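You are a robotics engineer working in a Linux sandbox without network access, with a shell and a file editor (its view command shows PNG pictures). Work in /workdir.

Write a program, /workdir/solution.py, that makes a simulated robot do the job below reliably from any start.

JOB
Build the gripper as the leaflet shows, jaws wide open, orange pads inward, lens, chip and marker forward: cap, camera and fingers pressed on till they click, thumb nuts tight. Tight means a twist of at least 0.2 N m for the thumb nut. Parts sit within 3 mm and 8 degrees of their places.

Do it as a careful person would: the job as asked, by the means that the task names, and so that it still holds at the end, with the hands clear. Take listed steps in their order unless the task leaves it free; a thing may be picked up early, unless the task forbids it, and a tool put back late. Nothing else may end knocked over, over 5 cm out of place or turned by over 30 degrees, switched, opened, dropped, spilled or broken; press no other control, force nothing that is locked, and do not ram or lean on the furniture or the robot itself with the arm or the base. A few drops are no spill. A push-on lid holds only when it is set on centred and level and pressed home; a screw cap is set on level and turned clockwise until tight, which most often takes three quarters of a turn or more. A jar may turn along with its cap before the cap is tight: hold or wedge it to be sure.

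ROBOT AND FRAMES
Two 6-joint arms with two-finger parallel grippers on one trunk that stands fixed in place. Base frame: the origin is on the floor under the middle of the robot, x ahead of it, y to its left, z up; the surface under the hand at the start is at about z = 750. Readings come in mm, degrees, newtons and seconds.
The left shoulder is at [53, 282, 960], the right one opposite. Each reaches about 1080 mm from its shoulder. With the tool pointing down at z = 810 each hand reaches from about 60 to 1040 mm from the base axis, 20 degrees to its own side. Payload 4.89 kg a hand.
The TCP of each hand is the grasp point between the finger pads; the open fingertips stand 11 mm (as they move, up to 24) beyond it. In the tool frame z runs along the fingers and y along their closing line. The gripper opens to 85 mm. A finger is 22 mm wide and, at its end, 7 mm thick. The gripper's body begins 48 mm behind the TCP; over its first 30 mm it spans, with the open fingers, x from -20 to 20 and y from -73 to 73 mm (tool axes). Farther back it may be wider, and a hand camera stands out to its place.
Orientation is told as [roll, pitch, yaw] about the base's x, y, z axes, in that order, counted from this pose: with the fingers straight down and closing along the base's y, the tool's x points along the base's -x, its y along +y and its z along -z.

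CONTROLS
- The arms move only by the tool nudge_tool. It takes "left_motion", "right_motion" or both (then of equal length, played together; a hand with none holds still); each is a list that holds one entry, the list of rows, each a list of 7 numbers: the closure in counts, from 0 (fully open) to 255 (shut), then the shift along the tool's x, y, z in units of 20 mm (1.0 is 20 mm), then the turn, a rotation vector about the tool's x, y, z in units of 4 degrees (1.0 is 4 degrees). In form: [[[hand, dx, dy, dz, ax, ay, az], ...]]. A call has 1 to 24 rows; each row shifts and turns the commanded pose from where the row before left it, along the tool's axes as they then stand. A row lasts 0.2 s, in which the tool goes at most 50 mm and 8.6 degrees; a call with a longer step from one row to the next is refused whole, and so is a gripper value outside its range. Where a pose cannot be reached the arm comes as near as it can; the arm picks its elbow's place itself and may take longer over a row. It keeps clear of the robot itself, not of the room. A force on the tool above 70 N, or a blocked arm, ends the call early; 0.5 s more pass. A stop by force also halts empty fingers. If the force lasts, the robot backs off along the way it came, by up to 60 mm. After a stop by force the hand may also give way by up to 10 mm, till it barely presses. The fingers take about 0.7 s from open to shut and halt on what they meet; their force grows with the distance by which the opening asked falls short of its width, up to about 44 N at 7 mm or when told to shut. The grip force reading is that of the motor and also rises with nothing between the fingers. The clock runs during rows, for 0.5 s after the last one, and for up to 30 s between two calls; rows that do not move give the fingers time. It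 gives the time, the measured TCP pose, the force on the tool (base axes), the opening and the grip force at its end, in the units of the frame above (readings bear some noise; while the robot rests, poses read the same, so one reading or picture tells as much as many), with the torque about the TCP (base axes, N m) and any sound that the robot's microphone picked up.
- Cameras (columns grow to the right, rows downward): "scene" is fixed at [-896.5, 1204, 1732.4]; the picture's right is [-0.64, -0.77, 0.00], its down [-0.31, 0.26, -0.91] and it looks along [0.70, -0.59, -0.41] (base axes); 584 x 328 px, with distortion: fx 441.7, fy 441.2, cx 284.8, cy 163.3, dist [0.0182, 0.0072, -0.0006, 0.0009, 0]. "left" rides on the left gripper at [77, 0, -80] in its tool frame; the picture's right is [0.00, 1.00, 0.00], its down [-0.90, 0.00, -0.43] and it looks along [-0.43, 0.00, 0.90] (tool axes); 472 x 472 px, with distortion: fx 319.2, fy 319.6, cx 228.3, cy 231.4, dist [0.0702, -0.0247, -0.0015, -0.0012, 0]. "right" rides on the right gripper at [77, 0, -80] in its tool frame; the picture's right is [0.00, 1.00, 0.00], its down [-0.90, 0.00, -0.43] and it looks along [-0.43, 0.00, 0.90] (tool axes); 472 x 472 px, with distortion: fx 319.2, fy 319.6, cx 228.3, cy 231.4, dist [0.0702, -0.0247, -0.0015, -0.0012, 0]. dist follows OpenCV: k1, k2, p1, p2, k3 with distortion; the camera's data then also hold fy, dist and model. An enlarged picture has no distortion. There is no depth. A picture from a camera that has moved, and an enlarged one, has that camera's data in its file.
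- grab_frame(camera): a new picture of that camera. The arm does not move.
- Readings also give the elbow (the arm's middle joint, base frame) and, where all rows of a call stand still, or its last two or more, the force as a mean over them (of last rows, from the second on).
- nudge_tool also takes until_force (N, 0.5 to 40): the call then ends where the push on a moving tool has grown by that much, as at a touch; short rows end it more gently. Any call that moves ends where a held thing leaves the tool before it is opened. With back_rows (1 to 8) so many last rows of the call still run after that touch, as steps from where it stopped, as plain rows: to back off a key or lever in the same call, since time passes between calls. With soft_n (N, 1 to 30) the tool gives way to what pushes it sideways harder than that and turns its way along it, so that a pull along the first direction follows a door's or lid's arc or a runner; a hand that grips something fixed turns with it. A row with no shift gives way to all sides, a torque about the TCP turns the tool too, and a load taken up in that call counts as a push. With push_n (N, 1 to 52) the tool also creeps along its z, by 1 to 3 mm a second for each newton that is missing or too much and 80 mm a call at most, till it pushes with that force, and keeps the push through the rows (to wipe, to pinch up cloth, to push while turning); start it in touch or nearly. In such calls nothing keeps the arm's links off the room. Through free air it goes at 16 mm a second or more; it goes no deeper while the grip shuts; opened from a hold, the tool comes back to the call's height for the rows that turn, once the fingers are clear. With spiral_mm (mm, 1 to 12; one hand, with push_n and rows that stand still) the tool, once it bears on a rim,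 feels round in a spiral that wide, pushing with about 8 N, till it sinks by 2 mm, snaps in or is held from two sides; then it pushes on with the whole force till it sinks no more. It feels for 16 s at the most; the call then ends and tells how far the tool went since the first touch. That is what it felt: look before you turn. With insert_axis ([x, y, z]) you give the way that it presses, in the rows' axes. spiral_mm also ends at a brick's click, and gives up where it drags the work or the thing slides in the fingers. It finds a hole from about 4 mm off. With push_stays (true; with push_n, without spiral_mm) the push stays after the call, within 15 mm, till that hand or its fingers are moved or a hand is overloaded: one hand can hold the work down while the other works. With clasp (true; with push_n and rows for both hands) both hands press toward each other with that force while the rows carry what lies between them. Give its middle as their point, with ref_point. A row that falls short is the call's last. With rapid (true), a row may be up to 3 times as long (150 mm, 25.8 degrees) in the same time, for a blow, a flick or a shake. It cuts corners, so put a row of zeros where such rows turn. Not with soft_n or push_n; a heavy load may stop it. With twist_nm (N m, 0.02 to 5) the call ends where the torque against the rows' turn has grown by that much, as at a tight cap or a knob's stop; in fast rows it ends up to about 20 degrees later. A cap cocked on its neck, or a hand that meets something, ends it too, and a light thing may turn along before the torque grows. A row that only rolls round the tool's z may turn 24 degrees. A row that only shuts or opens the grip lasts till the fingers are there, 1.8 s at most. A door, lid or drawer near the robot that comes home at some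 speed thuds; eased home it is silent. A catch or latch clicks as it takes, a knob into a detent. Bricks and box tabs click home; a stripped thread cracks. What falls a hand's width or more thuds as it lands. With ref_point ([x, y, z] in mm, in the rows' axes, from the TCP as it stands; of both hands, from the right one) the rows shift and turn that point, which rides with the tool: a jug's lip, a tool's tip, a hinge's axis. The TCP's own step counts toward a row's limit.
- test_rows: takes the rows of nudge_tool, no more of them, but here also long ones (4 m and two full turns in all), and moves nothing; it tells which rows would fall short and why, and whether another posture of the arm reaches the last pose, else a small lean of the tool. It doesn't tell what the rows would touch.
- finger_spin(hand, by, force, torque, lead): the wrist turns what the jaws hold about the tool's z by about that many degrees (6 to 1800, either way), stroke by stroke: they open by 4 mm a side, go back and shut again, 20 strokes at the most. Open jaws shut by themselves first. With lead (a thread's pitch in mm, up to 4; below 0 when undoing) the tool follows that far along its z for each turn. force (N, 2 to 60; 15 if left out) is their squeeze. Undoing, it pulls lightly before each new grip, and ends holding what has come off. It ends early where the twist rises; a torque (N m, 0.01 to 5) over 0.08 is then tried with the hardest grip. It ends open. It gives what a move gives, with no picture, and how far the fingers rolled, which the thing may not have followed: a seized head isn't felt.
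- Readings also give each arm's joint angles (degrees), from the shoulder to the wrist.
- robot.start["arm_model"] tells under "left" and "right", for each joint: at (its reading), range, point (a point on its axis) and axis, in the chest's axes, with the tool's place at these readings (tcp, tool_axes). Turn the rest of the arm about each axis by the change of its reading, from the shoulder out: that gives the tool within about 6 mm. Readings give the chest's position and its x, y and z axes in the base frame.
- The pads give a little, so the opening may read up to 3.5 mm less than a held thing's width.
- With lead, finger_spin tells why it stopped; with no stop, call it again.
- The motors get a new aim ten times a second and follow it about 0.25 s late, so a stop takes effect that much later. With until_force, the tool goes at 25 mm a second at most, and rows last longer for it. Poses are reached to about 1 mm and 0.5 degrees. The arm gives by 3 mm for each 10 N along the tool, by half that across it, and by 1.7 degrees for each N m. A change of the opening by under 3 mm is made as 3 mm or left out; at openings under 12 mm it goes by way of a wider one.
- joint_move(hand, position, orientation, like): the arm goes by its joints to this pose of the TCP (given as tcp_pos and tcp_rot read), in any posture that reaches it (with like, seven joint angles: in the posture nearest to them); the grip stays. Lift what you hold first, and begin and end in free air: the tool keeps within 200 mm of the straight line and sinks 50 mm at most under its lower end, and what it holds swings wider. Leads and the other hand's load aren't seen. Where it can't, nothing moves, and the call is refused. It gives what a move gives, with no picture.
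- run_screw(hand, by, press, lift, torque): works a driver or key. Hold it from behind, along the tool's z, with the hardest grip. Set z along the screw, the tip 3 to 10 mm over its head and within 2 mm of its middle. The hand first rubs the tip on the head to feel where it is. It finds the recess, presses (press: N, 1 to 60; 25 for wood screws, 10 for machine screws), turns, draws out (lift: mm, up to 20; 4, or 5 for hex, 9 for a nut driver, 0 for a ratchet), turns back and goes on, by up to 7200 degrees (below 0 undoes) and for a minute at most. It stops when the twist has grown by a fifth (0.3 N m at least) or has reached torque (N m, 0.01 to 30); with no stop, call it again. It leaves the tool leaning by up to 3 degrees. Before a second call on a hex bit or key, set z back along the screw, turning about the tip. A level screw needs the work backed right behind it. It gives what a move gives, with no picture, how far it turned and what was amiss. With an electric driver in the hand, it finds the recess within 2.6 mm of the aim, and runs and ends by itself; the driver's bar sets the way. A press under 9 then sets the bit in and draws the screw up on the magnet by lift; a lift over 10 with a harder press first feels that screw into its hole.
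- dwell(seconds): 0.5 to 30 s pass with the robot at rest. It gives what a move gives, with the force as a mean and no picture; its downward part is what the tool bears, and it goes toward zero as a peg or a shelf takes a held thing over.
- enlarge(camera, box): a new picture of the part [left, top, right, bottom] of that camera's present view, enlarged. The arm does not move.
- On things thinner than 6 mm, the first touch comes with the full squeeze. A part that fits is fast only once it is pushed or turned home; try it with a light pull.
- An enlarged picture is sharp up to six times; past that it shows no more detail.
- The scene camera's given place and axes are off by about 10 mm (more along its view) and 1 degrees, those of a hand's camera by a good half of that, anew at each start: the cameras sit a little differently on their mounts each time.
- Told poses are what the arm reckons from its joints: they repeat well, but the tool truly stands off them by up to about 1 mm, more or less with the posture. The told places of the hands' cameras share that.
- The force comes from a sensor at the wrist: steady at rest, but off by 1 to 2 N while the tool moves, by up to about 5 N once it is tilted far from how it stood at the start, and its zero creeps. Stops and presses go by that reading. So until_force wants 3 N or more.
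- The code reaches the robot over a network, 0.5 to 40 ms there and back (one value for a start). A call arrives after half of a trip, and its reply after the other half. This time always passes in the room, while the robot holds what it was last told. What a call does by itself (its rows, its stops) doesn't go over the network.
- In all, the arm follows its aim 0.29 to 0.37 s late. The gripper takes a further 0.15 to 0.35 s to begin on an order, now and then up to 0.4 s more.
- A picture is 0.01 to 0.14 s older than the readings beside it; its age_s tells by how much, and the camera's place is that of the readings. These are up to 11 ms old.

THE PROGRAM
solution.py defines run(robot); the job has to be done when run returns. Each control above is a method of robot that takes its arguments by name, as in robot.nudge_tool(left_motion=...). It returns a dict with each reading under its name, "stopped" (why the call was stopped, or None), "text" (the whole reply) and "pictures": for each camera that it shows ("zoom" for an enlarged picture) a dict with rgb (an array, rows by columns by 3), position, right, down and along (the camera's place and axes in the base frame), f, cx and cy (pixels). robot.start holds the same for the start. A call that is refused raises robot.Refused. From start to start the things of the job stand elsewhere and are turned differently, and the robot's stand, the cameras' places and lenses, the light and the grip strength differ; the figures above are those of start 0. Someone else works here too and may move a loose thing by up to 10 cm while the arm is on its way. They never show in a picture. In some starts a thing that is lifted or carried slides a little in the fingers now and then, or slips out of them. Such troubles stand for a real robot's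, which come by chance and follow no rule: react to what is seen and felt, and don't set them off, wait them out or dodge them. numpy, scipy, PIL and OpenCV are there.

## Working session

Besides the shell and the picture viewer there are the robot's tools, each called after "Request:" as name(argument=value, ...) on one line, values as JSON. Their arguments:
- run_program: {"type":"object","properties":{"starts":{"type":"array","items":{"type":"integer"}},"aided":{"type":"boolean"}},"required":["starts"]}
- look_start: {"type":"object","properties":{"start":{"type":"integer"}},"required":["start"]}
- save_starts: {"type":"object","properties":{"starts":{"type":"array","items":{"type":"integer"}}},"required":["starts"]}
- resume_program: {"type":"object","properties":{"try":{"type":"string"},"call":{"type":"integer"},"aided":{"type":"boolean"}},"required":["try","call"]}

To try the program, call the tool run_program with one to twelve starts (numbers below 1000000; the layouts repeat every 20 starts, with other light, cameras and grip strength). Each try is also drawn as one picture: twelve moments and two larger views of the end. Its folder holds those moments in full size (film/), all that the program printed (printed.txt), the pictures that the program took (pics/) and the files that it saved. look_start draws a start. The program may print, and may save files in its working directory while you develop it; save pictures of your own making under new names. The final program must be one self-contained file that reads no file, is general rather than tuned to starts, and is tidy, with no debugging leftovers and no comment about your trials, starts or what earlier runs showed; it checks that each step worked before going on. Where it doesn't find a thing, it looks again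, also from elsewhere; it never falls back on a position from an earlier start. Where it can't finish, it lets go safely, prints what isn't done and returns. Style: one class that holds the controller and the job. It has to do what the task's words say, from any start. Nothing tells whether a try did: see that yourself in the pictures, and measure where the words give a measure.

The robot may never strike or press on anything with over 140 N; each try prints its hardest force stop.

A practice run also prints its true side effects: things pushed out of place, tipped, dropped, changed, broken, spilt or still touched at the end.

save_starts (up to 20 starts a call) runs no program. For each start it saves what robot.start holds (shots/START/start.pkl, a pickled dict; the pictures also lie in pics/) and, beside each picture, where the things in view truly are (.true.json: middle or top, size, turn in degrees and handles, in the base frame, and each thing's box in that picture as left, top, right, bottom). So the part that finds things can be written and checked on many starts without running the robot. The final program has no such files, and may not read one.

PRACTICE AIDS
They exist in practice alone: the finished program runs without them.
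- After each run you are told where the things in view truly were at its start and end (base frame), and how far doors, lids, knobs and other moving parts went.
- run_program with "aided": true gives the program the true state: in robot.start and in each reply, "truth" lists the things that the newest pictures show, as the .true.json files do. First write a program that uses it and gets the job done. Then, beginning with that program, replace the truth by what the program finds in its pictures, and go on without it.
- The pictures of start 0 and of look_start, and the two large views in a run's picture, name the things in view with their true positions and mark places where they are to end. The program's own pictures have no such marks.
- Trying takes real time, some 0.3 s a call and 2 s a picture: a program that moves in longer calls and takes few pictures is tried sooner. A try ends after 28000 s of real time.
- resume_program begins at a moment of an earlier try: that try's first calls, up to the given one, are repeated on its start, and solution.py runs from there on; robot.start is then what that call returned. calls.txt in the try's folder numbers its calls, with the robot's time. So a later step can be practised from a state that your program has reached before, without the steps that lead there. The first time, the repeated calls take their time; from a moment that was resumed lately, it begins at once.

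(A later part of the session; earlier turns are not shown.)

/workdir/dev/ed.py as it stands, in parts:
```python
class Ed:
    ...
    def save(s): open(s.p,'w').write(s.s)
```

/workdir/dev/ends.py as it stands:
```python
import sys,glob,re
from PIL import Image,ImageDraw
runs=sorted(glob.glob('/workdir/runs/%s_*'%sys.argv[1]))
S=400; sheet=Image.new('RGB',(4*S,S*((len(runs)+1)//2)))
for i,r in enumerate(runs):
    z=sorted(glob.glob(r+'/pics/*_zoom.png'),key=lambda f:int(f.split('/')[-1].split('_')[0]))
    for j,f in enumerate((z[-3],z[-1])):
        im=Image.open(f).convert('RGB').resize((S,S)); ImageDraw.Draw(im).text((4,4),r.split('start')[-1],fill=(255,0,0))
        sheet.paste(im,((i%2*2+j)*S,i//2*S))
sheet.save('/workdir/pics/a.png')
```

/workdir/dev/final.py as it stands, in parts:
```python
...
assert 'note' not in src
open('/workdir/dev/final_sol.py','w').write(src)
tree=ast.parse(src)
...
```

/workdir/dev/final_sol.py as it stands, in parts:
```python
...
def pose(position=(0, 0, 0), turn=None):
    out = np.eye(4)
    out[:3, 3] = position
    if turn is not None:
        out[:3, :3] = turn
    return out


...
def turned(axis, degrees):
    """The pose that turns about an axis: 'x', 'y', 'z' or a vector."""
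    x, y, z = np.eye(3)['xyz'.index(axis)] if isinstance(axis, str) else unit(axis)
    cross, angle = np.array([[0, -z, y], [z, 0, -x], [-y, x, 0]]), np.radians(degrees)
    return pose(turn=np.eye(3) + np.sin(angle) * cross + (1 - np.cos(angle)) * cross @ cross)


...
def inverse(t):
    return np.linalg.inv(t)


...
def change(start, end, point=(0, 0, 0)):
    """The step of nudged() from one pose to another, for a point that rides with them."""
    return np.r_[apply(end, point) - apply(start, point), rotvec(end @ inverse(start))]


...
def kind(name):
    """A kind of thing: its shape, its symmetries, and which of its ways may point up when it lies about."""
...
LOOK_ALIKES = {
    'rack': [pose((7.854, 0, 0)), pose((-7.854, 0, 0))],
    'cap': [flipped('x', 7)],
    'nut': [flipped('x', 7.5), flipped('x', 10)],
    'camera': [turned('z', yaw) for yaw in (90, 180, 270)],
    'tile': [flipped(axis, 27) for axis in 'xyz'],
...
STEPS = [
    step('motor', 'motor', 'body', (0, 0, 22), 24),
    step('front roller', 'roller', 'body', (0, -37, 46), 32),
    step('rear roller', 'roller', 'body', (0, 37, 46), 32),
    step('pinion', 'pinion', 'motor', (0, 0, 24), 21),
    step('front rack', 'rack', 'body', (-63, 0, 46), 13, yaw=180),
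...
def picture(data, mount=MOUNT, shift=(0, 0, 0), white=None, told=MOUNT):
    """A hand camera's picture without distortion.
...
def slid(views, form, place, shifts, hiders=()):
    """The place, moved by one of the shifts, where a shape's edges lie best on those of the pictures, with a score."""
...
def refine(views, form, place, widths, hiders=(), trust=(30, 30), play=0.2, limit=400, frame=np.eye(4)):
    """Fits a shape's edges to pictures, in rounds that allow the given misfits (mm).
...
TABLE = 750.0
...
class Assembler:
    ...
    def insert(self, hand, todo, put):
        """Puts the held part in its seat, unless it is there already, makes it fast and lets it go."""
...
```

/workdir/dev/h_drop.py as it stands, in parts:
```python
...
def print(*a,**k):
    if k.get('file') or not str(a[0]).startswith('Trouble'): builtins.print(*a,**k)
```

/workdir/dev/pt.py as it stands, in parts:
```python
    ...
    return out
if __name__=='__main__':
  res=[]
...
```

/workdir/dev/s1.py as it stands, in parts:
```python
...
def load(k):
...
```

View /workdir/pics/a.png

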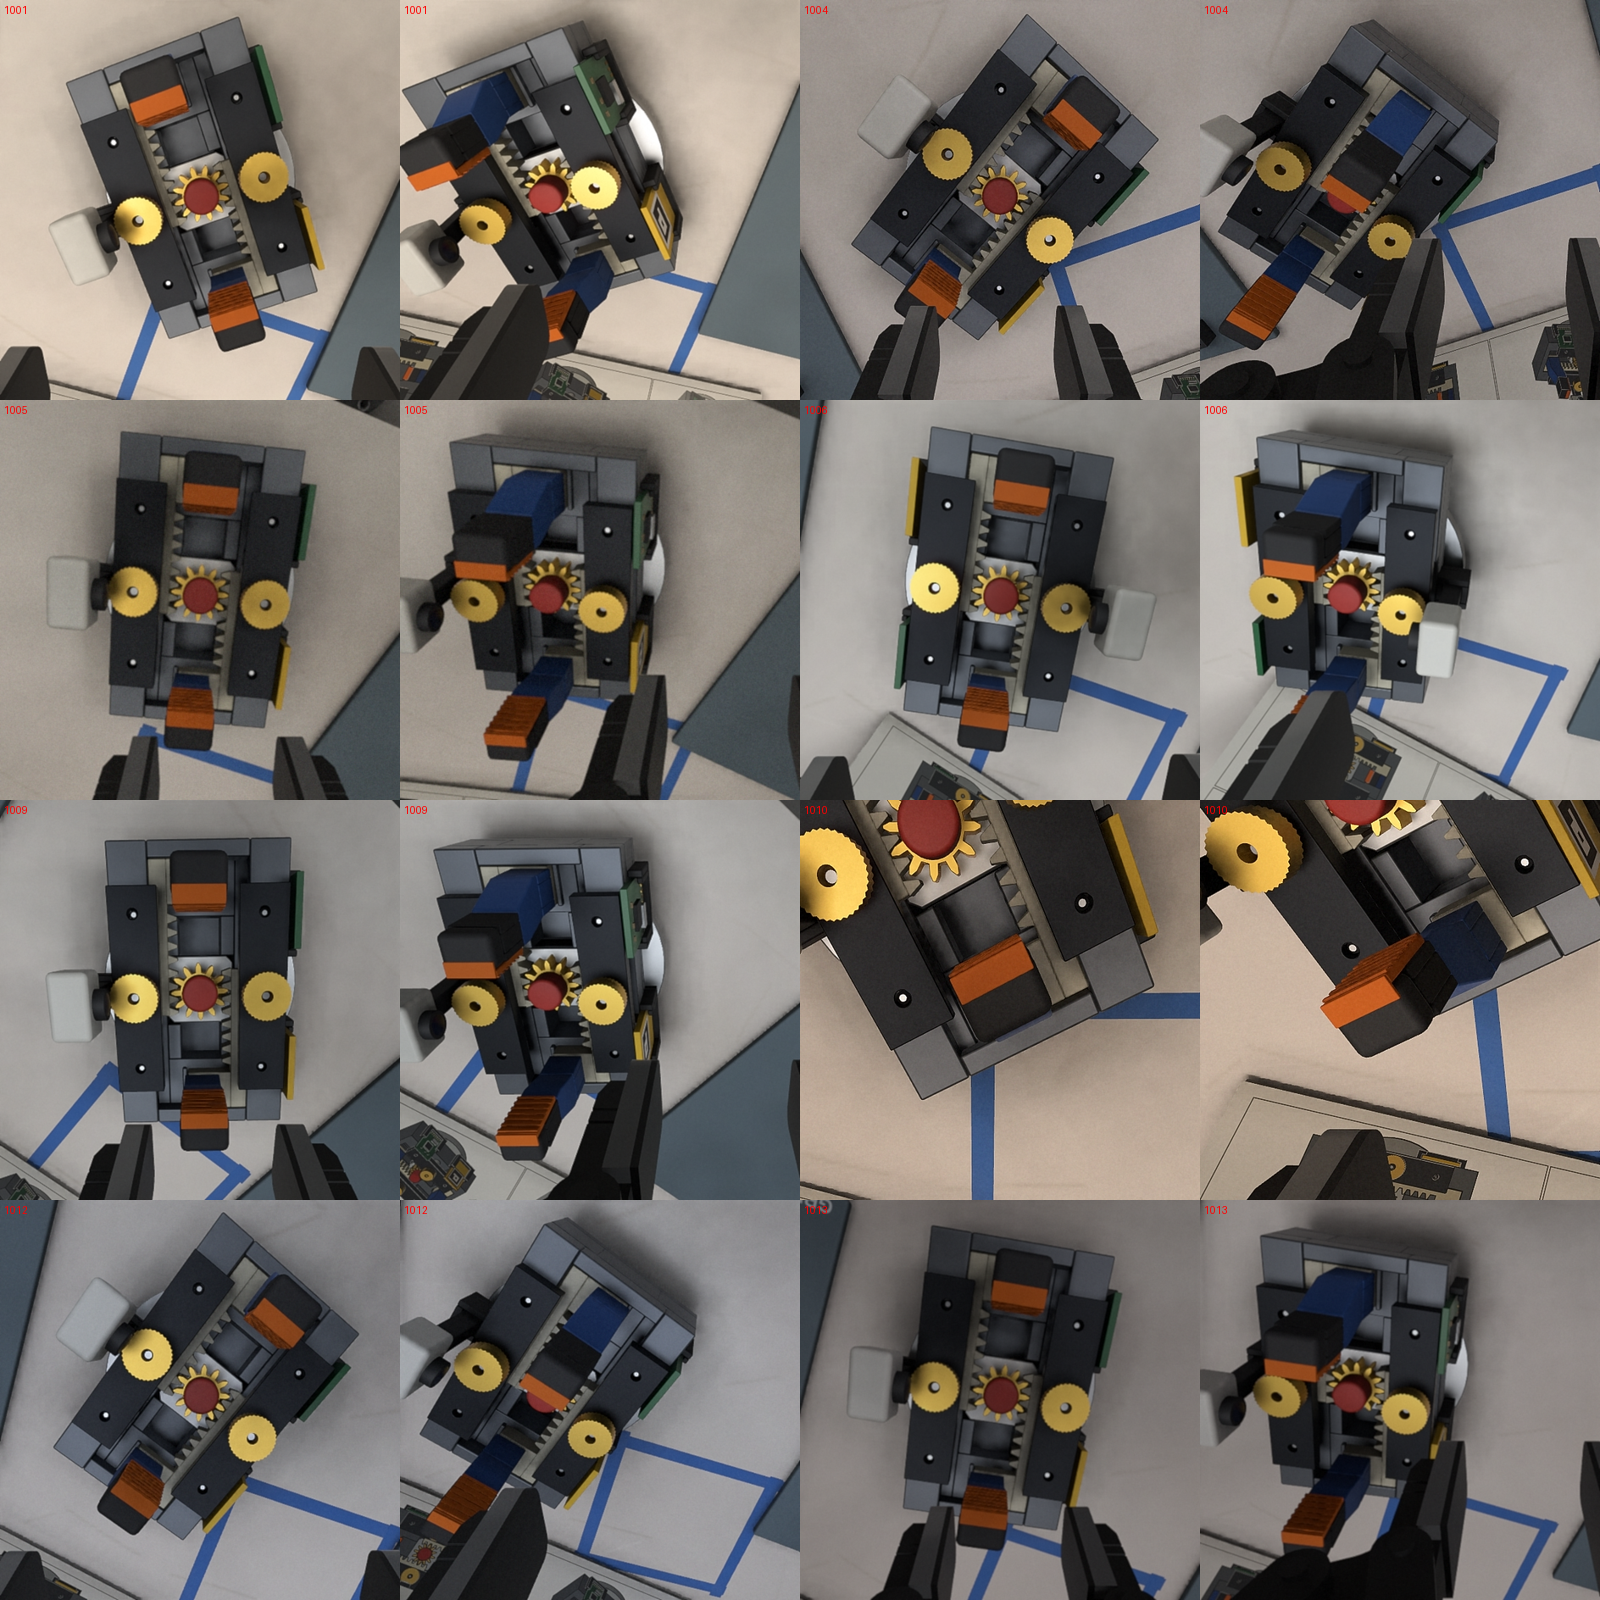

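Request:
run_program(starts=[1014,1016,1018,1019,1022,1028,1023,1027])

```text
start 1014: the program ran to its end; ended at 1380 s after 835 calls; force stops 0; side effects: none; picture: runs/025_start1014/film.png
truly, at the start (base frame, mm): gripper body middle [474.0, -80.0, 789.0], turned -34.0 degrees; gear motor middle [434.0, 289.0, 780.0], turned -31.0 degrees; pinion gear middle [438.0, 197.0, 764.0], turned -42.0 degrees; gear rack middle [551.0, 259.0, 774.0], turned 42.0 degrees; guide roller middle [629.0, 199.0, 764.0], turned -105.0 degrees; cover strip middle [432.0, -485.0, 763.0], turned 163.0 degrees; rubber fingertip middle [520.0, -506.0, 774.0], turned 78.0 degrees; gear rack middle [528.0, 133.0, 774.0], turned 173.0 degrees; guide roller middle [640.0, 274.0, 764.0], turned 149.0 degrees; cover strip middle [526.0, -342.0, 763.0], turned -90.0 degrees; rubber fingertip middle [472.0, -402.0, 774.0], turned 170.0 degrees; marker tile middle [580.0, -460.0, 785.0], turned -90.0 degrees; driver card middle [638.0, -460.0, 785.0], turned -90.0 degrees; shaft cap middle [442.0, 62.0, 762.0], turned -51.0 degrees; thumb nut middle [605.0, 159.0, 765.0], turned 27.0 degrees; gripper finger middle [416.0, -404.0, 767.0], turned 132.0 degrees
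truly, at the end (base frame, mm): gripper body middle [474.0, -79.0, 789.0], turned -35.0 degrees; gear motor middle [473.0, -82.0, 794.0], turned -124.0 degrees; pinion gear middle [473.0, -81.0, 802.0], turned -124.0 degrees; gear rack middle [503.0, -91.0, 812.0], turned -35.0 degrees; cover strip middle [494.0, -52.0, 814.0], turned 145.0 degrees; rubber fingertip middle [429.0, -50.0, 876.0], turned 146.0 degrees; gear rack middle [442.0, -72.0, 812.0], turned 145.0 degrees; cover strip middle [452.0, -112.0, 814.0], turned -35.0 degrees; rubber fingertip middle [516.0, -113.0, 876.0], turned -35.0 degrees; marker tile middle [405.0, -101.0, 797.0], turned -35.0 degrees; driver card middle [478.0, -153.0, 797.0], turned -34.0 degrees; shaft cap middle [473.0, -82.0, 815.0], turned -79.0 degrees; thumb nut middle [494.0, -51.0, 826.0], turned -80.0 degrees; gripper finger middle [423.0, -47.0, 844.0], turned 146.0 degrees; thumb nut middle [452.0, -112.0, 826.0], turned -50.0 degrees; gripper finger middle [522.0, -116.0, 844.0], turned -35.0 degrees
Trouble with the rear cover: the right hand was stopped on its way: stopped in row 5 (right hand): the held thing left the tool; the commanded pose is now the measured one
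The gripper is built.

start 1016: the program ran to its end; ended at 1358 s after 845 calls; force stops 0; side effects: none; picture: runs/025_start1016/film.png
truly, at the start (base frame, mm): gripper body middle [598.0, 18.0, 789.0], turned 17.0 degrees; gear motor middle [546.0, 401.0, 780.0], turned -119.0 degrees; pinion gear middle [539.0, 303.0, 764.0], turned -85.0 degrees; gear rack middle [669.0, 330.0, 774.0], turned 80.0 degrees; guide roller middle [620.0, 413.0, 760.0], turned -161.0 degrees; cover strip middle [526.0, -400.0, 762.0], turned -74.0 degrees; rubber fingertip middle [494.0, -176.0, 761.0], turned 110.0 degrees; gear rack middle [634.0, 220.0, 774.0], turned -99.0 degrees; guide roller middle [626.0, 354.0, 764.0], turned -158.0 degrees; cover strip middle [626.0, -242.0, 763.0], turned -90.0 degrees; rubber fingertip middle [709.0, -384.0, 774.0], turned 178.0 degrees; marker tile middle [680.0, -360.0, 785.0], turned -90.0 degrees; driver card middle [738.0, -360.0, 785.0], turned -90.0 degrees; shaft cap middle [761.0, 178.0, 760.0], turned -101.0 degrees; thumb nut middle [734.0, 381.0, 765.0], turned 39.0 degrees; gripper finger middle [518.0, -277.0, 765.0], turned -163.0 degrees
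truly, at the end (base frame, mm): gripper body middle [598.0, 19.0, 789.0], turned 17.0 degrees; gear motor middle [599.0, 17.0, 794.0], turned -163.0 degrees; pinion gear middle [599.0, 17.0, 802.0], turned -163.0 degrees; gear rack middle [572.0, -1.0, 812.0], turned -163.0 degrees; guide roller middle [588.0, 52.0, 802.0], turned 114.0 degrees; cover strip middle [588.0, 51.0, 814.0], turned 16.0 degrees; rubber fingertip middle [650.0, 32.0, 876.0], turned 17.0 degrees; gear rack middle [625.0, 34.0, 812.0], turned 17.0 degrees; guide roller middle [609.0, -19.0, 802.0], turned -179.0 degrees; cover strip middle [609.0, -20.0, 814.0], turned -163.0 degrees; rubber fingertip middle [547.0, 1.0, 876.0], turned -163.0 degrees; marker tile middle [571.0, -50.0, 797.0], turned 17.0 degrees; driver card middle [658.0, -24.0, 797.0], turned 17.0 degrees; shaft cap middle [599.0, 17.0, 815.0], turned 95.0 degrees; thumb nut middle [588.0, 51.0, 826.0], turned -14.0 degrees; gripper finger middle [656.0, 33.0, 844.0], turned 17.0 degrees
Trouble with the pinion: the pinion has been moved
The gripper is built.

start 1018: the program ran to its end; ended at 1354 s after 834 calls; force stops 0; side effects: none; picture: runs/025_start1018/film.png
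truly, at the start (base frame, mm): gripper body middle [475.0, -102.0, 789.0], turned 89.0 degrees; gear motor middle [425.0, 307.0, 780.0], turned -115.0 degrees; pinion gear middle [388.0, 198.0, 764.0], turned -133.0 degrees; gear rack middle [613.0, 230.0, 774.0], turned 167.0 degrees; cover strip middle [398.0, -271.0, 763.0], turned -51.0 degrees; rubber fingertip middle [514.0, -306.0, 774.0], turned -158.0 degrees; gear rack middle [432.0, 113.0, 774.0], turned 161.0 degrees; guide roller middle [549.0, 321.0, 758.0], turned -177.0 degrees; cover strip middle [476.0, -427.0, 763.0], turned -101.0 degrees; rubber fingertip middle [575.0, -389.0, 774.0], turned -176.0 degrees; marker tile middle [520.0, -460.0, 785.0], turned -97.0 degrees; driver card middle [578.0, -467.0, 785.0], turned -97.0 degrees; shaft cap middle [597.0, 56.0, 757.0], turned 1.0 degrees; thumb nut middle [582.0, 170.0, 765.0], turned -90.0 degrees; gripper finger middle [633.0, -413.0, 763.0], turned -158.0 degrees; thumb nut middle [582.0, 108.0, 765.0], turned -90.0 degrees
truly, at the end (base frame, mm): gripper body middle [475.0, -102.0, 789.0], turned 88.0 degrees; gear motor middle [477.0, -102.0, 794.0], turned 178.0 degrees; pinion gear middle [477.0, -102.0, 802.0], turned -91.0 degrees; gear rack middle [486.0, -133.0, 812.0], turned -92.0 degrees; cover strip middle [441.0, -100.0, 814.0], turned 88.0 degrees; rubber fingertip middle [480.0, -49.0, 876.0], turned 88.0 degrees; gear rack middle [469.0, -72.0, 812.0], turned 88.0 degrees; cover strip middle [515.0, -103.0, 814.0], turned 88.0 degrees; rubber fingertip middle [475.0, -156.0, 876.0], turned -92.0 degrees; marker tile middle [531.0, -148.0, 797.0], turned 88.0 degrees; driver card middle [535.0, -58.0, 797.0],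 turned 88.0 degrees; shaft cap middle [477.0, -102.0, 815.0], turned 84.0 degrees; thumb nut middle [514.0, -103.0, 826.0], turned -131.0 degrees; gripper finger middle [480.0, -42.0, 844.0], turned 88.0 degrees; thumb nut middle [441.0, -101.0, 826.0], turned -146.0 degrees; gripper finger middle [475.0, -162.0, 844.0], turned -92.0 degrees
The gripper is built.

start 1019: the program ran to its end; ended at 1539 s after 893 calls; force stops 0; side effects: none; picture: runs/025_start1019/film.png
truly, at the start (base frame, mm): gripper body middle [614.0, -65.0, 789.0], turned -151.0 degrees; gear motor middle [725.0, 378.0, 777.0], turned -126.0 degrees; pinion gear middle [558.0, 241.0, 764.0], turned 9.0 degrees; gear rack middle [588.0, 332.0, 774.0], turned 89.0 degrees; guide roller middle [645.0, 205.0, 764.0], turned -9.0 degrees; cover strip middle [522.0, -344.0, 761.0], turned -104.0 degrees; rubber fingertip middle [768.0, -427.0, 774.0], turned -168.0 degrees; gear rack middle [671.0, 100.0, 772.0], turned 139.0 degrees; guide roller middle [748.0, 259.0, 764.0], turned -1.0 degrees; cover strip middle [626.0, -292.0, 763.0], turned -90.0 degrees; rubber fingertip middle [602.0, -397.0, 774.0], turned 99.0 degrees; marker tile middle [680.0, -410.0, 785.0], turned -90.0 degrees; driver card middle [738.0, -410.0, 785.0], turned -90.0 degrees; shaft cap middle [801.0, 160.0, 760.0], turned 79.0 degrees; thumb nut middle [742.0, 221.0, 765.0], turned -89.0 degrees; gripper finger middle [585.0, -491.0, 760.0], turned 9.0 degrees
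truly, at the end (base frame, mm): gripper body middle [614.0, -65.0, 789.0], turned -152.0 degrees; gear motor middle [612.0, -63.0, 794.0], turned 119.0 degrees; pinion gear middle [612.0, -63.0, 802.0], turned -60.0 degrees; gear rack middle [591.0, -85.0, 812.0], turned -152.0 degrees; cover strip middle [630.0, -95.0, 814.0], turned -152.0 degrees; rubber fingertip middle [659.0, -38.0, 876.0], turned 29.0 degrees; gear rack middle [634.0, -40.0, 812.0], turned 28.0 degrees; cover strip middle [595.0, -30.0, 814.0], turned 28.0 degrees; rubber fingertip middle [565.0, -88.0, 876.0], turned -151.0 degrees; marker tile middle [626.0, 7.0, 797.0], turned -152.0 degrees; driver card middle [546.0, -34.0, 797.0], turned -152.0 degrees; shaft cap middle [612.0, -63.0, 815.0], turned -162.0 degrees; thumb nut middle [595.0, -30.0, 826.0], turned -142.0 degrees; gripper finger middle [560.0, -91.0, 844.0], turned -151.0 degrees; thumb nut middle [630.0, -95.0, 826.0], turned 173.0 degrees; gripper finger middle [665.0, -35.0, 844.0], turned 29.0 degrees
Trouble with the left finger: a finger is no longer where it was
Trouble with the left finger: a finger is no longer where it was
The gripper is built.

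start 1022: the program ran to its end; ended at 1786 s after 1040 calls; force stops 0; side effects: none; picture: runs/025_start1022/film.png
truly, at the start (base frame, mm): gripper body middle [590.0, -78.0, 789.0], turned -146.0 degrees; gear motor middle [557.0, 376.0, 777.0], turned -120.0 degrees; pinion gear middle [652.0, 323.0, 764.0], turned 73.0 degrees; gear rack middle [738.0, 365.0, 773.0], turned 25.0 degrees; guide roller middle [514.0, 289.0, 758.0], turned -94.0 degrees; cover strip middle [522.0, -294.0, 762.0], turned -43.0 degrees; rubber fingertip middle [504.0, -410.0, 761.0], turned -85.0 degrees; gear rack middle [576.0, 96.0, 771.0], turned 83.0 degrees; guide roller middle [640.0, 271.0, 764.0], turned 153.0 degrees; cover strip middle [626.0, -292.0, 763.0], turned -90.0 degrees; rubber fingertip middle [603.0, -422.0, 774.0], turned 175.0 degrees; marker tile middle [680.0, -410.0, 785.0], turned -90.0 degrees; driver card middle [738.0, -410.0, 785.0], turned -90.0 degrees; shaft cap middle [662.0, 179.0, 765.0], turned -92.0 degrees; thumb nut middle [728.0, 296.0, 765.0], turned -65.0 degrees; gripper finger middle [790.0, -399.0, 761.0], turned -157.0 degrees
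truly, at the end (base frame, mm): gripper body middle [590.0, -78.0, 789.0], turned -146.0 degrees; gear motor middle [587.0, -76.0, 794.0], turned 124.0 degrees; pinion gear middle [588.0, -76.0, 802.0], turned 35.0 degrees; gear rack middle [568.0, -101.0, 812.0], turned -146.0 degrees; cover strip middle [609.0, -107.0, 814.0], turned 34.0 degrees; rubber fingertip middle [544.0, -106.0, 876.0], turned -145.0 degrees; gear rack middle [608.0, -51.0, 812.0], turned 34.0 degrees; cover strip middle [567.0, -45.0, 814.0], turned 34.0 degrees; rubber fingertip middle [632.0, -45.0, 876.0], turned 34.0 degrees; marker tile middle [594.0, -5.0, 797.0], turned -145.0 degrees; driver card middle [519.0, -55.0, 797.0], turned -145.0 degrees; shaft cap middle [587.0, -76.0, 815.0], turned -125.0 degrees; thumb nut middle [567.0, -46.0, 826.0], turned -117.0 degrees; gripper finger middle [638.0, -42.0, 844.0], turned 34.0 degrees; thumb nut middle [609.0, -107.0, 826.0], turned -161.0 degrees; gripper finger middle [538.0, -110.0, 844.0], turned -145.0 degrees
Trouble with the front rack: the front rack does not sit right
Trouble with the front rack: the front rack does not sit right
The gripper is built.

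start 1028: the program ran to its end; ended at 1342 s after 831 calls; force stops 0; side effects: none; picture: runs/025_start1028/film.png
truly, at the start (base frame, mm): gripper body middle [561.0, -116.0, 789.0], turned -94.0 degrees; gear motor middle [576.0, 241.0, 780.0], turned 66.0 degrees; pinion gear middle [693.0, 162.0, 764.0], turned -106.0 degrees; gear rack middle [541.0, 169.0, 774.0], turned -165.0 degrees; guide roller middle [651.0, 247.0, 764.0], turned 25.0 degrees; cover strip middle [472.0, -306.0, 762.0], turned 4.0 degrees; rubber fingertip middle [484.0, -535.0, 760.0], turned -102.0 degrees; gear rack middle [614.0, 54.0, 772.0], turned 103.0 degrees; guide roller middle [469.0, 286.0, 758.0], turned 92.0 degrees; cover strip middle [576.0, -342.0, 763.0], turned -90.0 degrees; rubber fingertip middle [553.0, -450.0, 774.0], turned 138.0 degrees; marker tile middle [630.0, -460.0, 785.0], turned -90.0 degrees; driver card middle [688.0, -460.0, 785.0], turned -90.0 degrees; shaft cap middle [492.0, 45.0, 757.0], turned -142.0 degrees; thumb nut middle [706.0, 317.0, 761.0], turned -67.0 degrees; gripper finger middle [733.0, -323.0, 761.0], turned -168.0 degrees
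truly, at the end (base frame, mm): gripper body middle [561.0, -116.0, 789.0], turned -94.0 degrees; gear motor middle [559.0, -116.0, 794.0], turned 86.0 degrees; pinion gear middle [559.0, -116.0, 802.0], turned -89.0 degrees; gear rack middle [566.0, -146.0, 812.0], turned -94.0 degrees; guide roller middle [522.0, -113.0, 802.0], turned -45.0 degrees; cover strip middle [522.0, -113.0, 814.0], turned 86.0 degrees; rubber fingertip middle [555.0, -168.0, 876.0], turned -95.0 degrees; gear rack middle [551.0, -85.0, 812.0], turned 85.0 degrees; cover strip middle [596.0, -119.0, 814.0], turned 85.0 degrees; rubber fingertip middle [563.0, -63.0, 876.0], turned 85.0 degrees; marker tile middle [508.0, -67.0, 797.0], turned -94.0 degrees; driver card middle [499.0, -156.0, 797.0], turned -95.0 degrees; shaft cap middle [559.0, -116.0, 815.0], turned -106.0 degrees; thumb nut middle [595.0, -119.0, 826.0], turned 133.0 degrees; gripper finger middle [555.0, -175.0, 844.0], turned -94.0 degrees; thumb nut middle [522.0, -113.0, 826.0], turned 13.0 degrees
The gripper is built.

start 1023: the program ran to its end; ended at 1414 s after 853 calls; force stops 0; side effects: none; picture: runs/025_start1023/film.png
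truly, at the start (base frame, mm): gripper body middle [510.0, -10.0, 789.0], turned 13.0 degrees; gear motor middle [476.0, 370.0, 780.0], turned -81.0 degrees; pinion gear middle [425.0, 244.0, 763.0], turned 154.0 degrees; gear rack middle [565.0, 425.0, 772.0], turned -12.0 degrees; guide roller middle [644.0, 401.0, 764.0], turned -122.0 degrees; cover strip middle [449.0, -219.0, 763.0], turned 88.0 degrees; rubber fingertip middle [444.0, -425.0, 766.0], turned -2.0 degrees; gear rack middle [555.0, 238.0, 774.0], turned -89.0 degrees; guide roller middle [554.0, 352.0, 764.0], turned -52.0 degrees; cover strip middle [574.0, -251.0, 763.0], turned -99.0 degrees; rubber fingertip middle [498.0, -332.0, 774.0], turned -2.0 degrees; marker tile middle [580.0, -360.0, 785.0], turned -90.0 degrees; driver card middle [638.0, -360.0, 785.0], turned -90.0 degrees; shaft cap middle [677.0, 285.0, 762.0], turned -16.0 degrees; thumb nut middle [610.0, 337.0, 765.0], turned 160.0 degrees; gripper finger middle [411.0, -339.0, 764.0], turned -128.0 degrees
truly, at the end (base frame, mm): gripper body middle [510.0, -10.0, 789.0], turned 13.0 degrees; gear motor middle [510.0, -13.0, 794.0], turned -167.0 degrees; pinion gear middle [510.0, -13.0, 802.0], turned 107.0 degrees; gear rack middle [484.0, -29.0, 812.0], turned -167.0 degrees; guide roller middle [503.0, 23.0, 802.0], turned -159.0 degrees; cover strip middle [520.0, -49.0, 814.0], turned 14.0 degrees; rubber fingertip middle [562.0, -1.0, 876.0], turned 13.0 degrees; gear rack middle [537.0, 3.0, 812.0], turned 13.0 degrees; cover strip middle [503.0, 23.0, 814.0], turned -167.0 degrees; rubber fingertip middle [458.0, -25.0, 876.0], turned -167.0 degrees; marker tile middle [480.0, -76.0, 797.0], turned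 14.0 degrees; driver card middle [568.0, -58.0, 797.0], turned 13.0 degrees; shaft cap middle [510.0, -13.0, 815.0], turned -94.0 degrees; thumb nut middle [519.0, -49.0, 826.0], turned 90.0 degrees; gripper finger middle [568.0, 0.0, 844.0], turned 13.0 degrees; thumb nut middle [503.0, 23.0, 826.0], turned 163.0 degrees
Trouble with the front rack: the front rack does not go in
The gripper is built.

start 1027: the program ran to its end; ended at 1450 s after 891 calls; force stops 0; side effects: none; picture: runs/025_start1027/film.png
truly, at the start (base frame, mm): gripper body middle [669.0, -22.0, 789.0], turned -24.0 degrees; gear motor middle [597.0, 427.0, 777.0], turned -146.0 degrees; pinion gear middle [524.0, 362.0, 763.0], turned -78.0 degrees; gear rack middle [653.0, 348.0, 774.0], turned -94.0 degrees; guide roller middle [610.0, 360.0, 764.0], turned 126.0 degrees; cover strip middle [515.0, -280.0, 761.0], turned -120.0 degrees; rubber fingertip middle [668.0, -217.0, 774.0], turned 34.0 degrees; gear rack middle [662.0, 163.0, 774.0], turned 130.0 degrees; guide roller middle [727.0, 305.0, 764.0], turned 27.0 degrees; cover strip middle [626.0, -242.0, 763.0], turned -90.0 degrees; rubber fingertip middle [633.0, -382.0, 774.0], turned -104.0 degrees; marker tile middle [680.0, -360.0, 785.0], turned -90.0 degrees; driver card middle [738.0, -360.0, 785.0], turned -90.0 degrees; shaft cap middle [511.0, 156.0, 760.0], turned -11.0 degrees; thumb nut middle [742.0, 239.0, 765.0], turned -100.0 degrees; gripper finger middle [792.0, -244.0, 761.0], turned 174.0 degrees
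truly, at the end (base frame, mm): gripper body middle [669.0, -22.0, 789.0], turned -24.0 degrees; gear motor middle [668.0, -24.0, 794.0], turned 66.0 degrees; pinion gear middle [668.0, -24.0, 802.0], turned -25.0 degrees; gear rack middle [699.0, -28.0, 812.0], turned -24.0 degrees; cover strip middle [683.0, 10.0, 814.0], turned 156.0 degrees; rubber fingertip middle [618.0, -3.0, 876.0], turned 156.0 degrees; gear rack middle [636.0, -21.0, 812.0], turned 156.0 degrees; cover strip middle [653.0, -58.0, 814.0], turned 156.0 degrees; rubber fingertip middle [717.0, -46.0, 876.0], turned -23.0 degrees; marker tile middle [605.0, -56.0, 797.0], turned -24.0 degrees; driver card middle [686.0, -94.0, 797.0], turned -24.0 degrees; shaft cap middle [668.0, -24.0, 815.0], turned 19.0 degrees; thumb nut middle [653.0, -58.0, 826.0], turned 162.0 degrees; gripper finger middle [723.0, -49.0, 844.0], turned -24.0 degrees; thumb nut middle [683.0, 9.0, 826.0], turned 116.0 degrees; gripper finger middle [613.0, 0.0, 844.0], turned 156.0 degrees
Trouble with the camera: the right hand was stopped on its way: stopped in row 17 (right hand): the held thing left the tool; the commanded pose is now the measured one
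Trouble with the left fingertip: the right hand was stopped on its way: stopped in row 11 (right hand): the held thing left the tool; the commanded pose is now the measured one
The gripper is built.
```

```bash
cd /workdir; python3 dev/ends.py 025
head -3 runs/025_start1022/printed.txt; sed -n 200,203p runs/025_start1022/calls.txt; ls runs/025_start1022/pics | sed -n 100,104p; cat runs/025_start1022/pics/$(ls runs/025_start1022/pics | grep json | sed -n 60p) | head -c 600
```

```text
Trouble with the front rack: the front rack does not sit right
Trouble with the front rack: the front rack does not sit right
The gripper is built.
200 349.6 s enlarge
201 351.1 s nudge_tool
202 352.0 s nudge_tool
203 354.1 s nudge_tool
1021_zoom.png
1023_zoom.json
1023_zoom.png
1030_zoom.json
1030_zoom.png
{"position": [528.4, -237.0, 958.4], "right": [0.0012, 1.0, -0.0056], "down": [0.9035, 0.0014, 0.4284], "along": [0.4284, -0.0056, -0.9035], "f": 942.6, "cx": 585.5, "cy": 210.4, "age_s": 0.039}
```

View /workdir/pics/a.png

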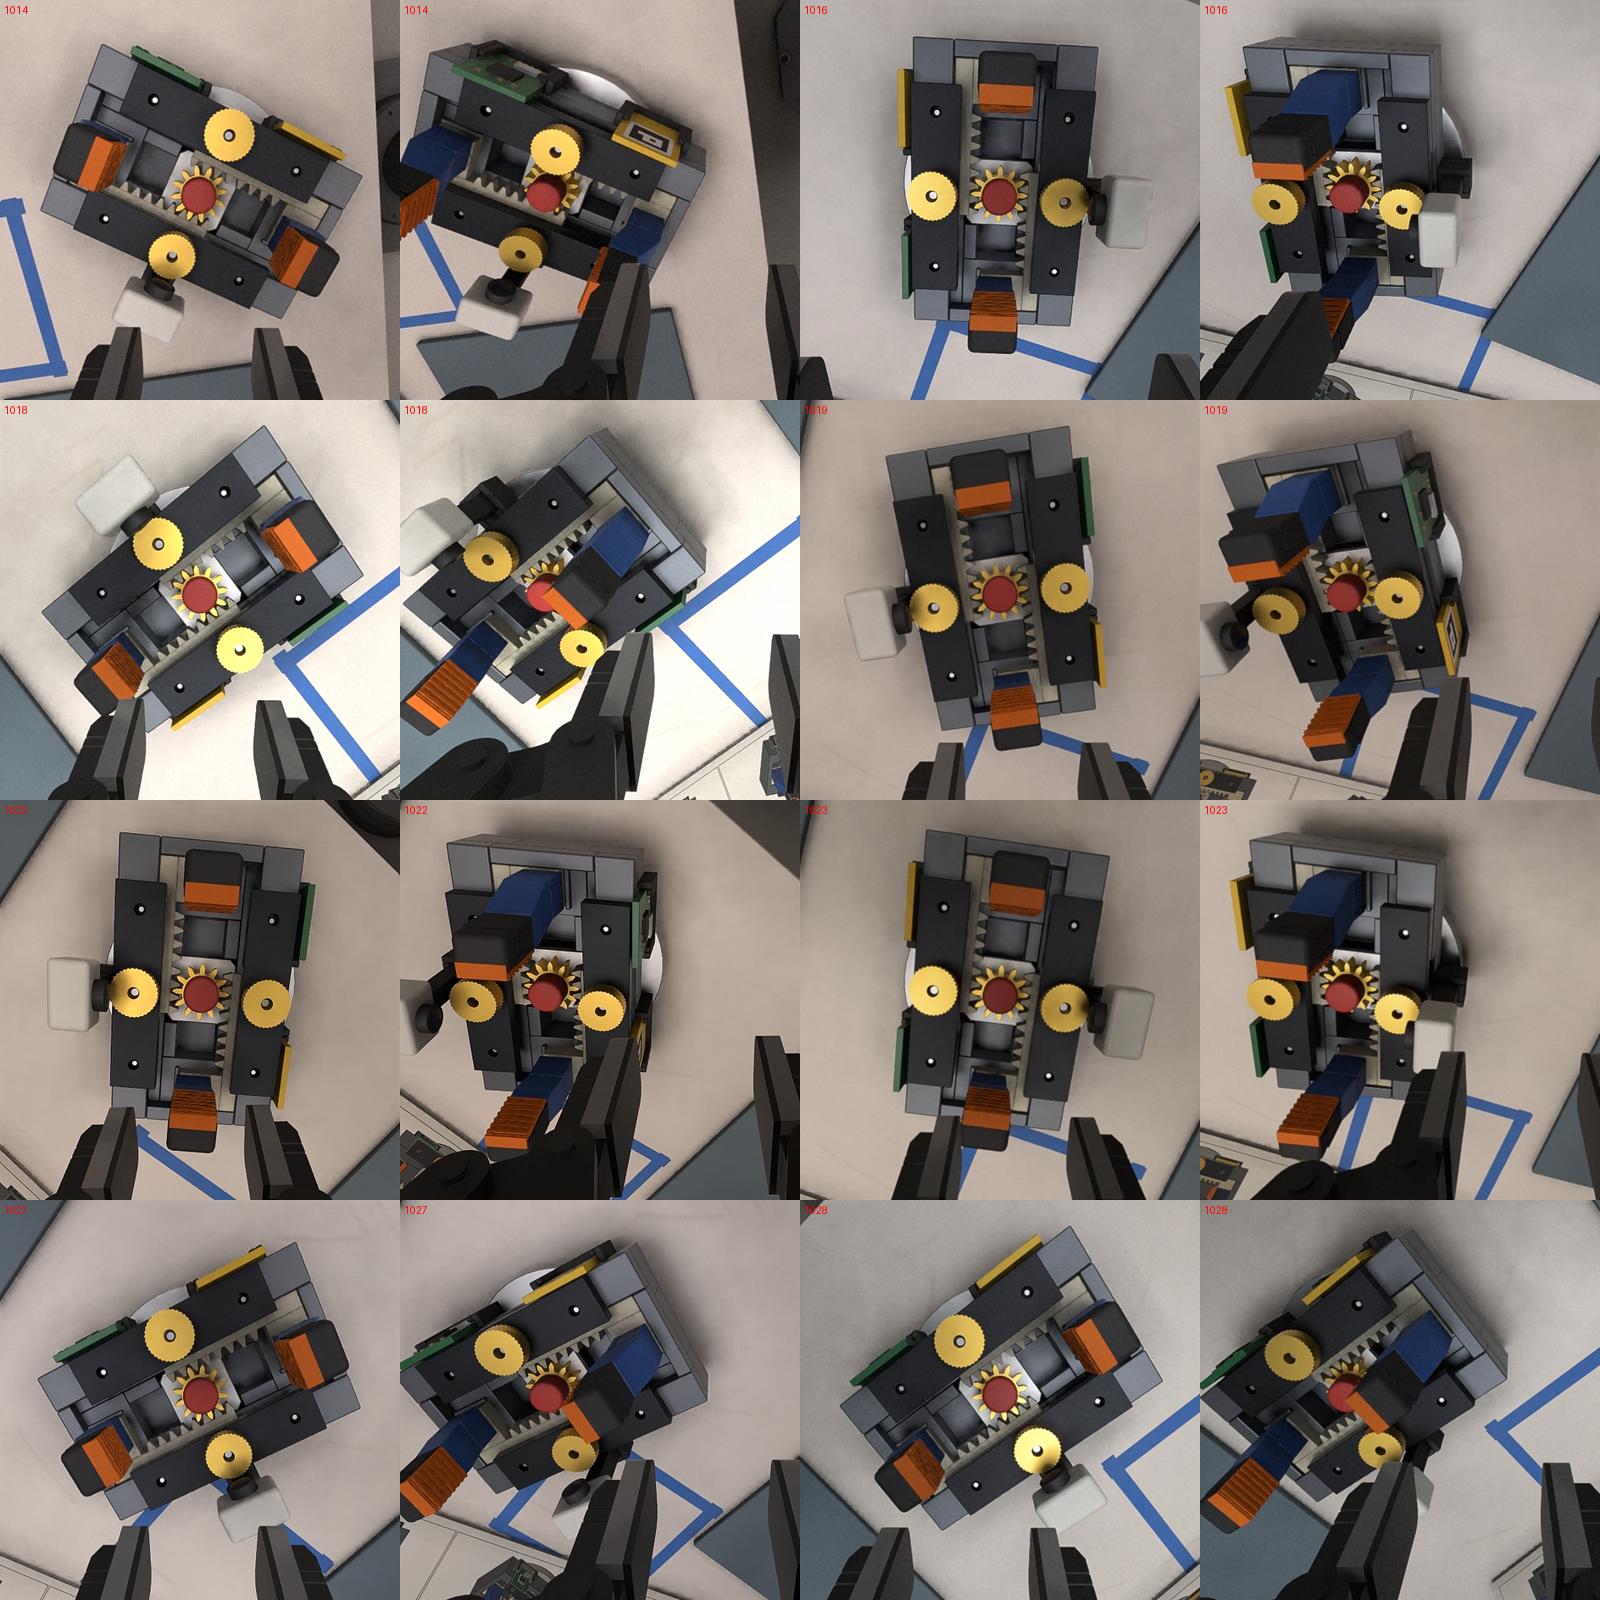

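```bash
cd /workdir && cat > dev/sheet.py <<'E'
import sys,glob
from PIL import Image,ImageDraw
run,lo,hi=sys.argv[1],int(sys.argv[2]),int(sys.argv[3]); S=int(sys.argv[4]) if len(sys.argv)>4 else 160
num=lambda f:int(f.split('/')[-1].split('_')[0])
import json
z=[f for f in sorted(glob.glob('/workdir/runs/%s/pics/*_zoom.png'%run.replace('_','_start')),key=num) if lo<=num(f)<=hi]
z=[f for f in z if json.load(open(f[:-3]+'json'))['position'][2]<1130]
n=1600//S; sheet=Image.new('RGB',(n*S,S*((len(z)+n-1)//n)))
for i,f in enumerate(z):
    im=Image.open(f).convert('RGB').resize((S,S)); ImageDraw.Draw(im).text((4,4),str(num(f)),fill=(255,0,0)); sheet.paste(im,(i%n*S,i//n*S))
sheet.save('/workdir/pics/a.png'); print(len(z))
E
python3 dev/sheet.py 025_1022 260 520 160
grep -h "eased" runs/023_*/log.txt | awk '{print $NF}' | sort | uniq -c
python3 - <<'E'
import re,glob
for f in sorted(glob.glob('/workdir/runs/023_*/log.txt')):
    out=[];cur=None
    for l in open(f):
        if l.startswith('====='):
            if cur: out.append(round(max(cur),2))
            cur=None
        m=re.search(r'tighten (\S+) \[\s*(\S+)\s+(\S+)\s+([^\s\]]+)',l)
        if m: cur=(cur or [])+[float(m[4])-float(m[1])]
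    print(f.split('/')[-2],out)
E
```

```text
52
     29 True
023_start303 [0.26, 0.25]
023_start307 [0.34, 0.27]
023_start315 [0.3, 0.31]
023_start317 [0.32, 0.31]
023_start320 [0.28, 0.31]
023_start322 [0.26, 0.25]
023_start328 [0.25]
023_start331 [0.27, 0.27]
```

View /workdir/pics/a.png

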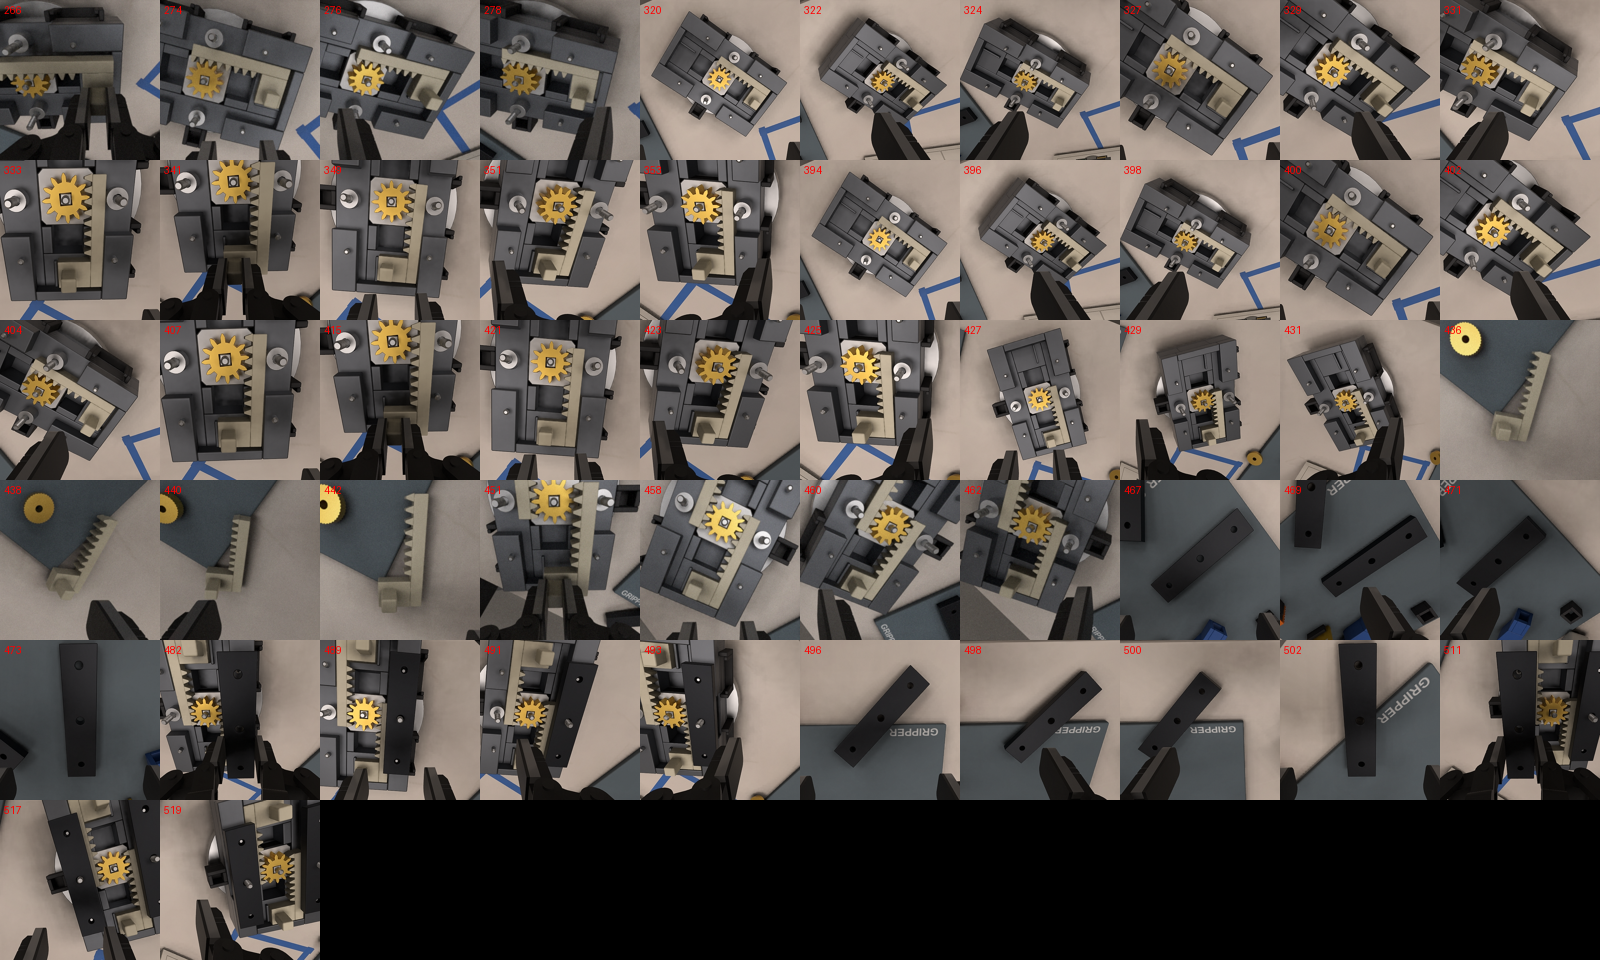

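```bash
cd /workdir && cat > dev/fm.py <<'E'
"""Measures a part against its seat in a final run's pictures: run label x y yaw n..."""
import sys,json
sys.path.insert(0,'/workdir/dev')
from final_sol import *
from PIL import Image
def load(run,n):
    f='/workdir/runs/%s/pics/%03d_zoom.'%(run.replace('_','_start'),n)
    d=json.load(open(f+'json')); d['rgb']=np.array(Image.open(f+'png').convert('RGB')); return picture(d)
def body_in(v,x,y,yaw):
    form=kind('body').form
    mid=form.middle
    p=pose((x,y,TABLE))@turned('z',yaw)@pose(-mid*[1,1,0])
    p=slid([v],form,p,np.mgrid[-8:9,-8:9,:1].reshape(3,-1).T).place
    return refine([v],form,p,(3,2,1,.5,.3,.2),trust=(10,3),play=.001,limit=2500)
if __name__=='__main__':
    np.set_printoptions(precision=2,suppress=True)
    run,label=sys.argv[1:3]; x,y,yaw=map(float,sys.argv[3:6]); todo=[t for t in STEPS if t.label==label][0]
    for grp in sys.argv[6:]:
        vs=[load(run,int(n)) for n in grp.split(',')]
        for v in vs:
            b=body_in(v,x,y,yaw); v.pose=inverse(b.place)@v.pose
        body=Record(form=kind('body').form,place=np.eye(4)); form=kind(todo.name).form
        seat=todo.seat; t=todo
        while t.carrier!='body':
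            t=[s for s in STEPS if s.label==t.carrier][0]; seat=t.seat@seat
        for slip in [np.eye(4)]+LOOK_ALIKES.get(todo.name,[]):
            f=refine(vs,form,seat@slip,(2,1.2,.6,.3,.2),[body],trust=(3,4),play=.1,limit=1000)
            c=change(seat,f.place,form.middle); print(grp,'%.2f'%b.score,'%.2f'%f.score,c[:3],np.degrees(c[3:]))
E
python3 dev/fm.py 025_1022 'front rack' 590 -78 -146 274,276,278 327,329,331 349,351,353 400,402,404 421,423,425
```

```text
274,276,278 0.62 0.73 [ 2.57 -0.4   0.17] [ 0.46 -0.03  0.25]
274,276,278 0.62 0.38 [-7.62 -0.45 -0.48] [ 1.07 -1.06 -0.12]
274,276,278 0.62 0.39 [ 8.41 -0.37 -0.35] [ 0.85 -0.11  0.17]
327,329,331 0.66 0.81 [ 2.58 -0.36 -0.15] [0.25 0.12 0.29]
327,329,331 0.66 0.41 [-8.69 -0.29 -0.91] [ 1.73 -1.5   0.23]
327,329,331 0.66 0.40 [ 7.25 -0.27 -0.44] [ 0.95 -0.54  0.16]
349,351,353 0.64 0.75 [ 2.92 -0.31 -0.16] [-0.27  0.21 -0.93]
349,351,353 0.64 0.41 [-7.49 -0.06 -0.44] [-1.35 -0.61 -0.74]
349,351,353 0.64 0.41 [ 8.19 -0.3  -0.62] [-1.64 -0.26 -0.81]
400,402,404 0.65 0.80 [ 2.89 -0.39 -0.11] [ 0.23  0.09 -1.  ]
400,402,404 0.65 0.42 [-8.25 -0.14 -0.07] [ 1.91 -0.88 -1.13]
400,402,404 0.65 0.45 [ 7.28 -0.56  0.34] [ 2.84  0.75 -0.99]
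421,423,425 0.64 0.76 [-0.35  0.41 -0.19] [-0.25  0.23  0.05]
421,423,425 0.64 0.57 [-8.19  0.45 -0.32] [-0.86  0.07 -0.02]
421,423,425 0.64 0.53 [ 7.53  0.4  -0.18] [-0.11  0.07  0.09]
```

```bash
cd /workdir && python3 dev/sheet.py 025_1023 170 330 200 && cp pics/a.png pics/b.png && python3 dev/sheet.py 024_1006 730 930 200
```

```text
30
45
```

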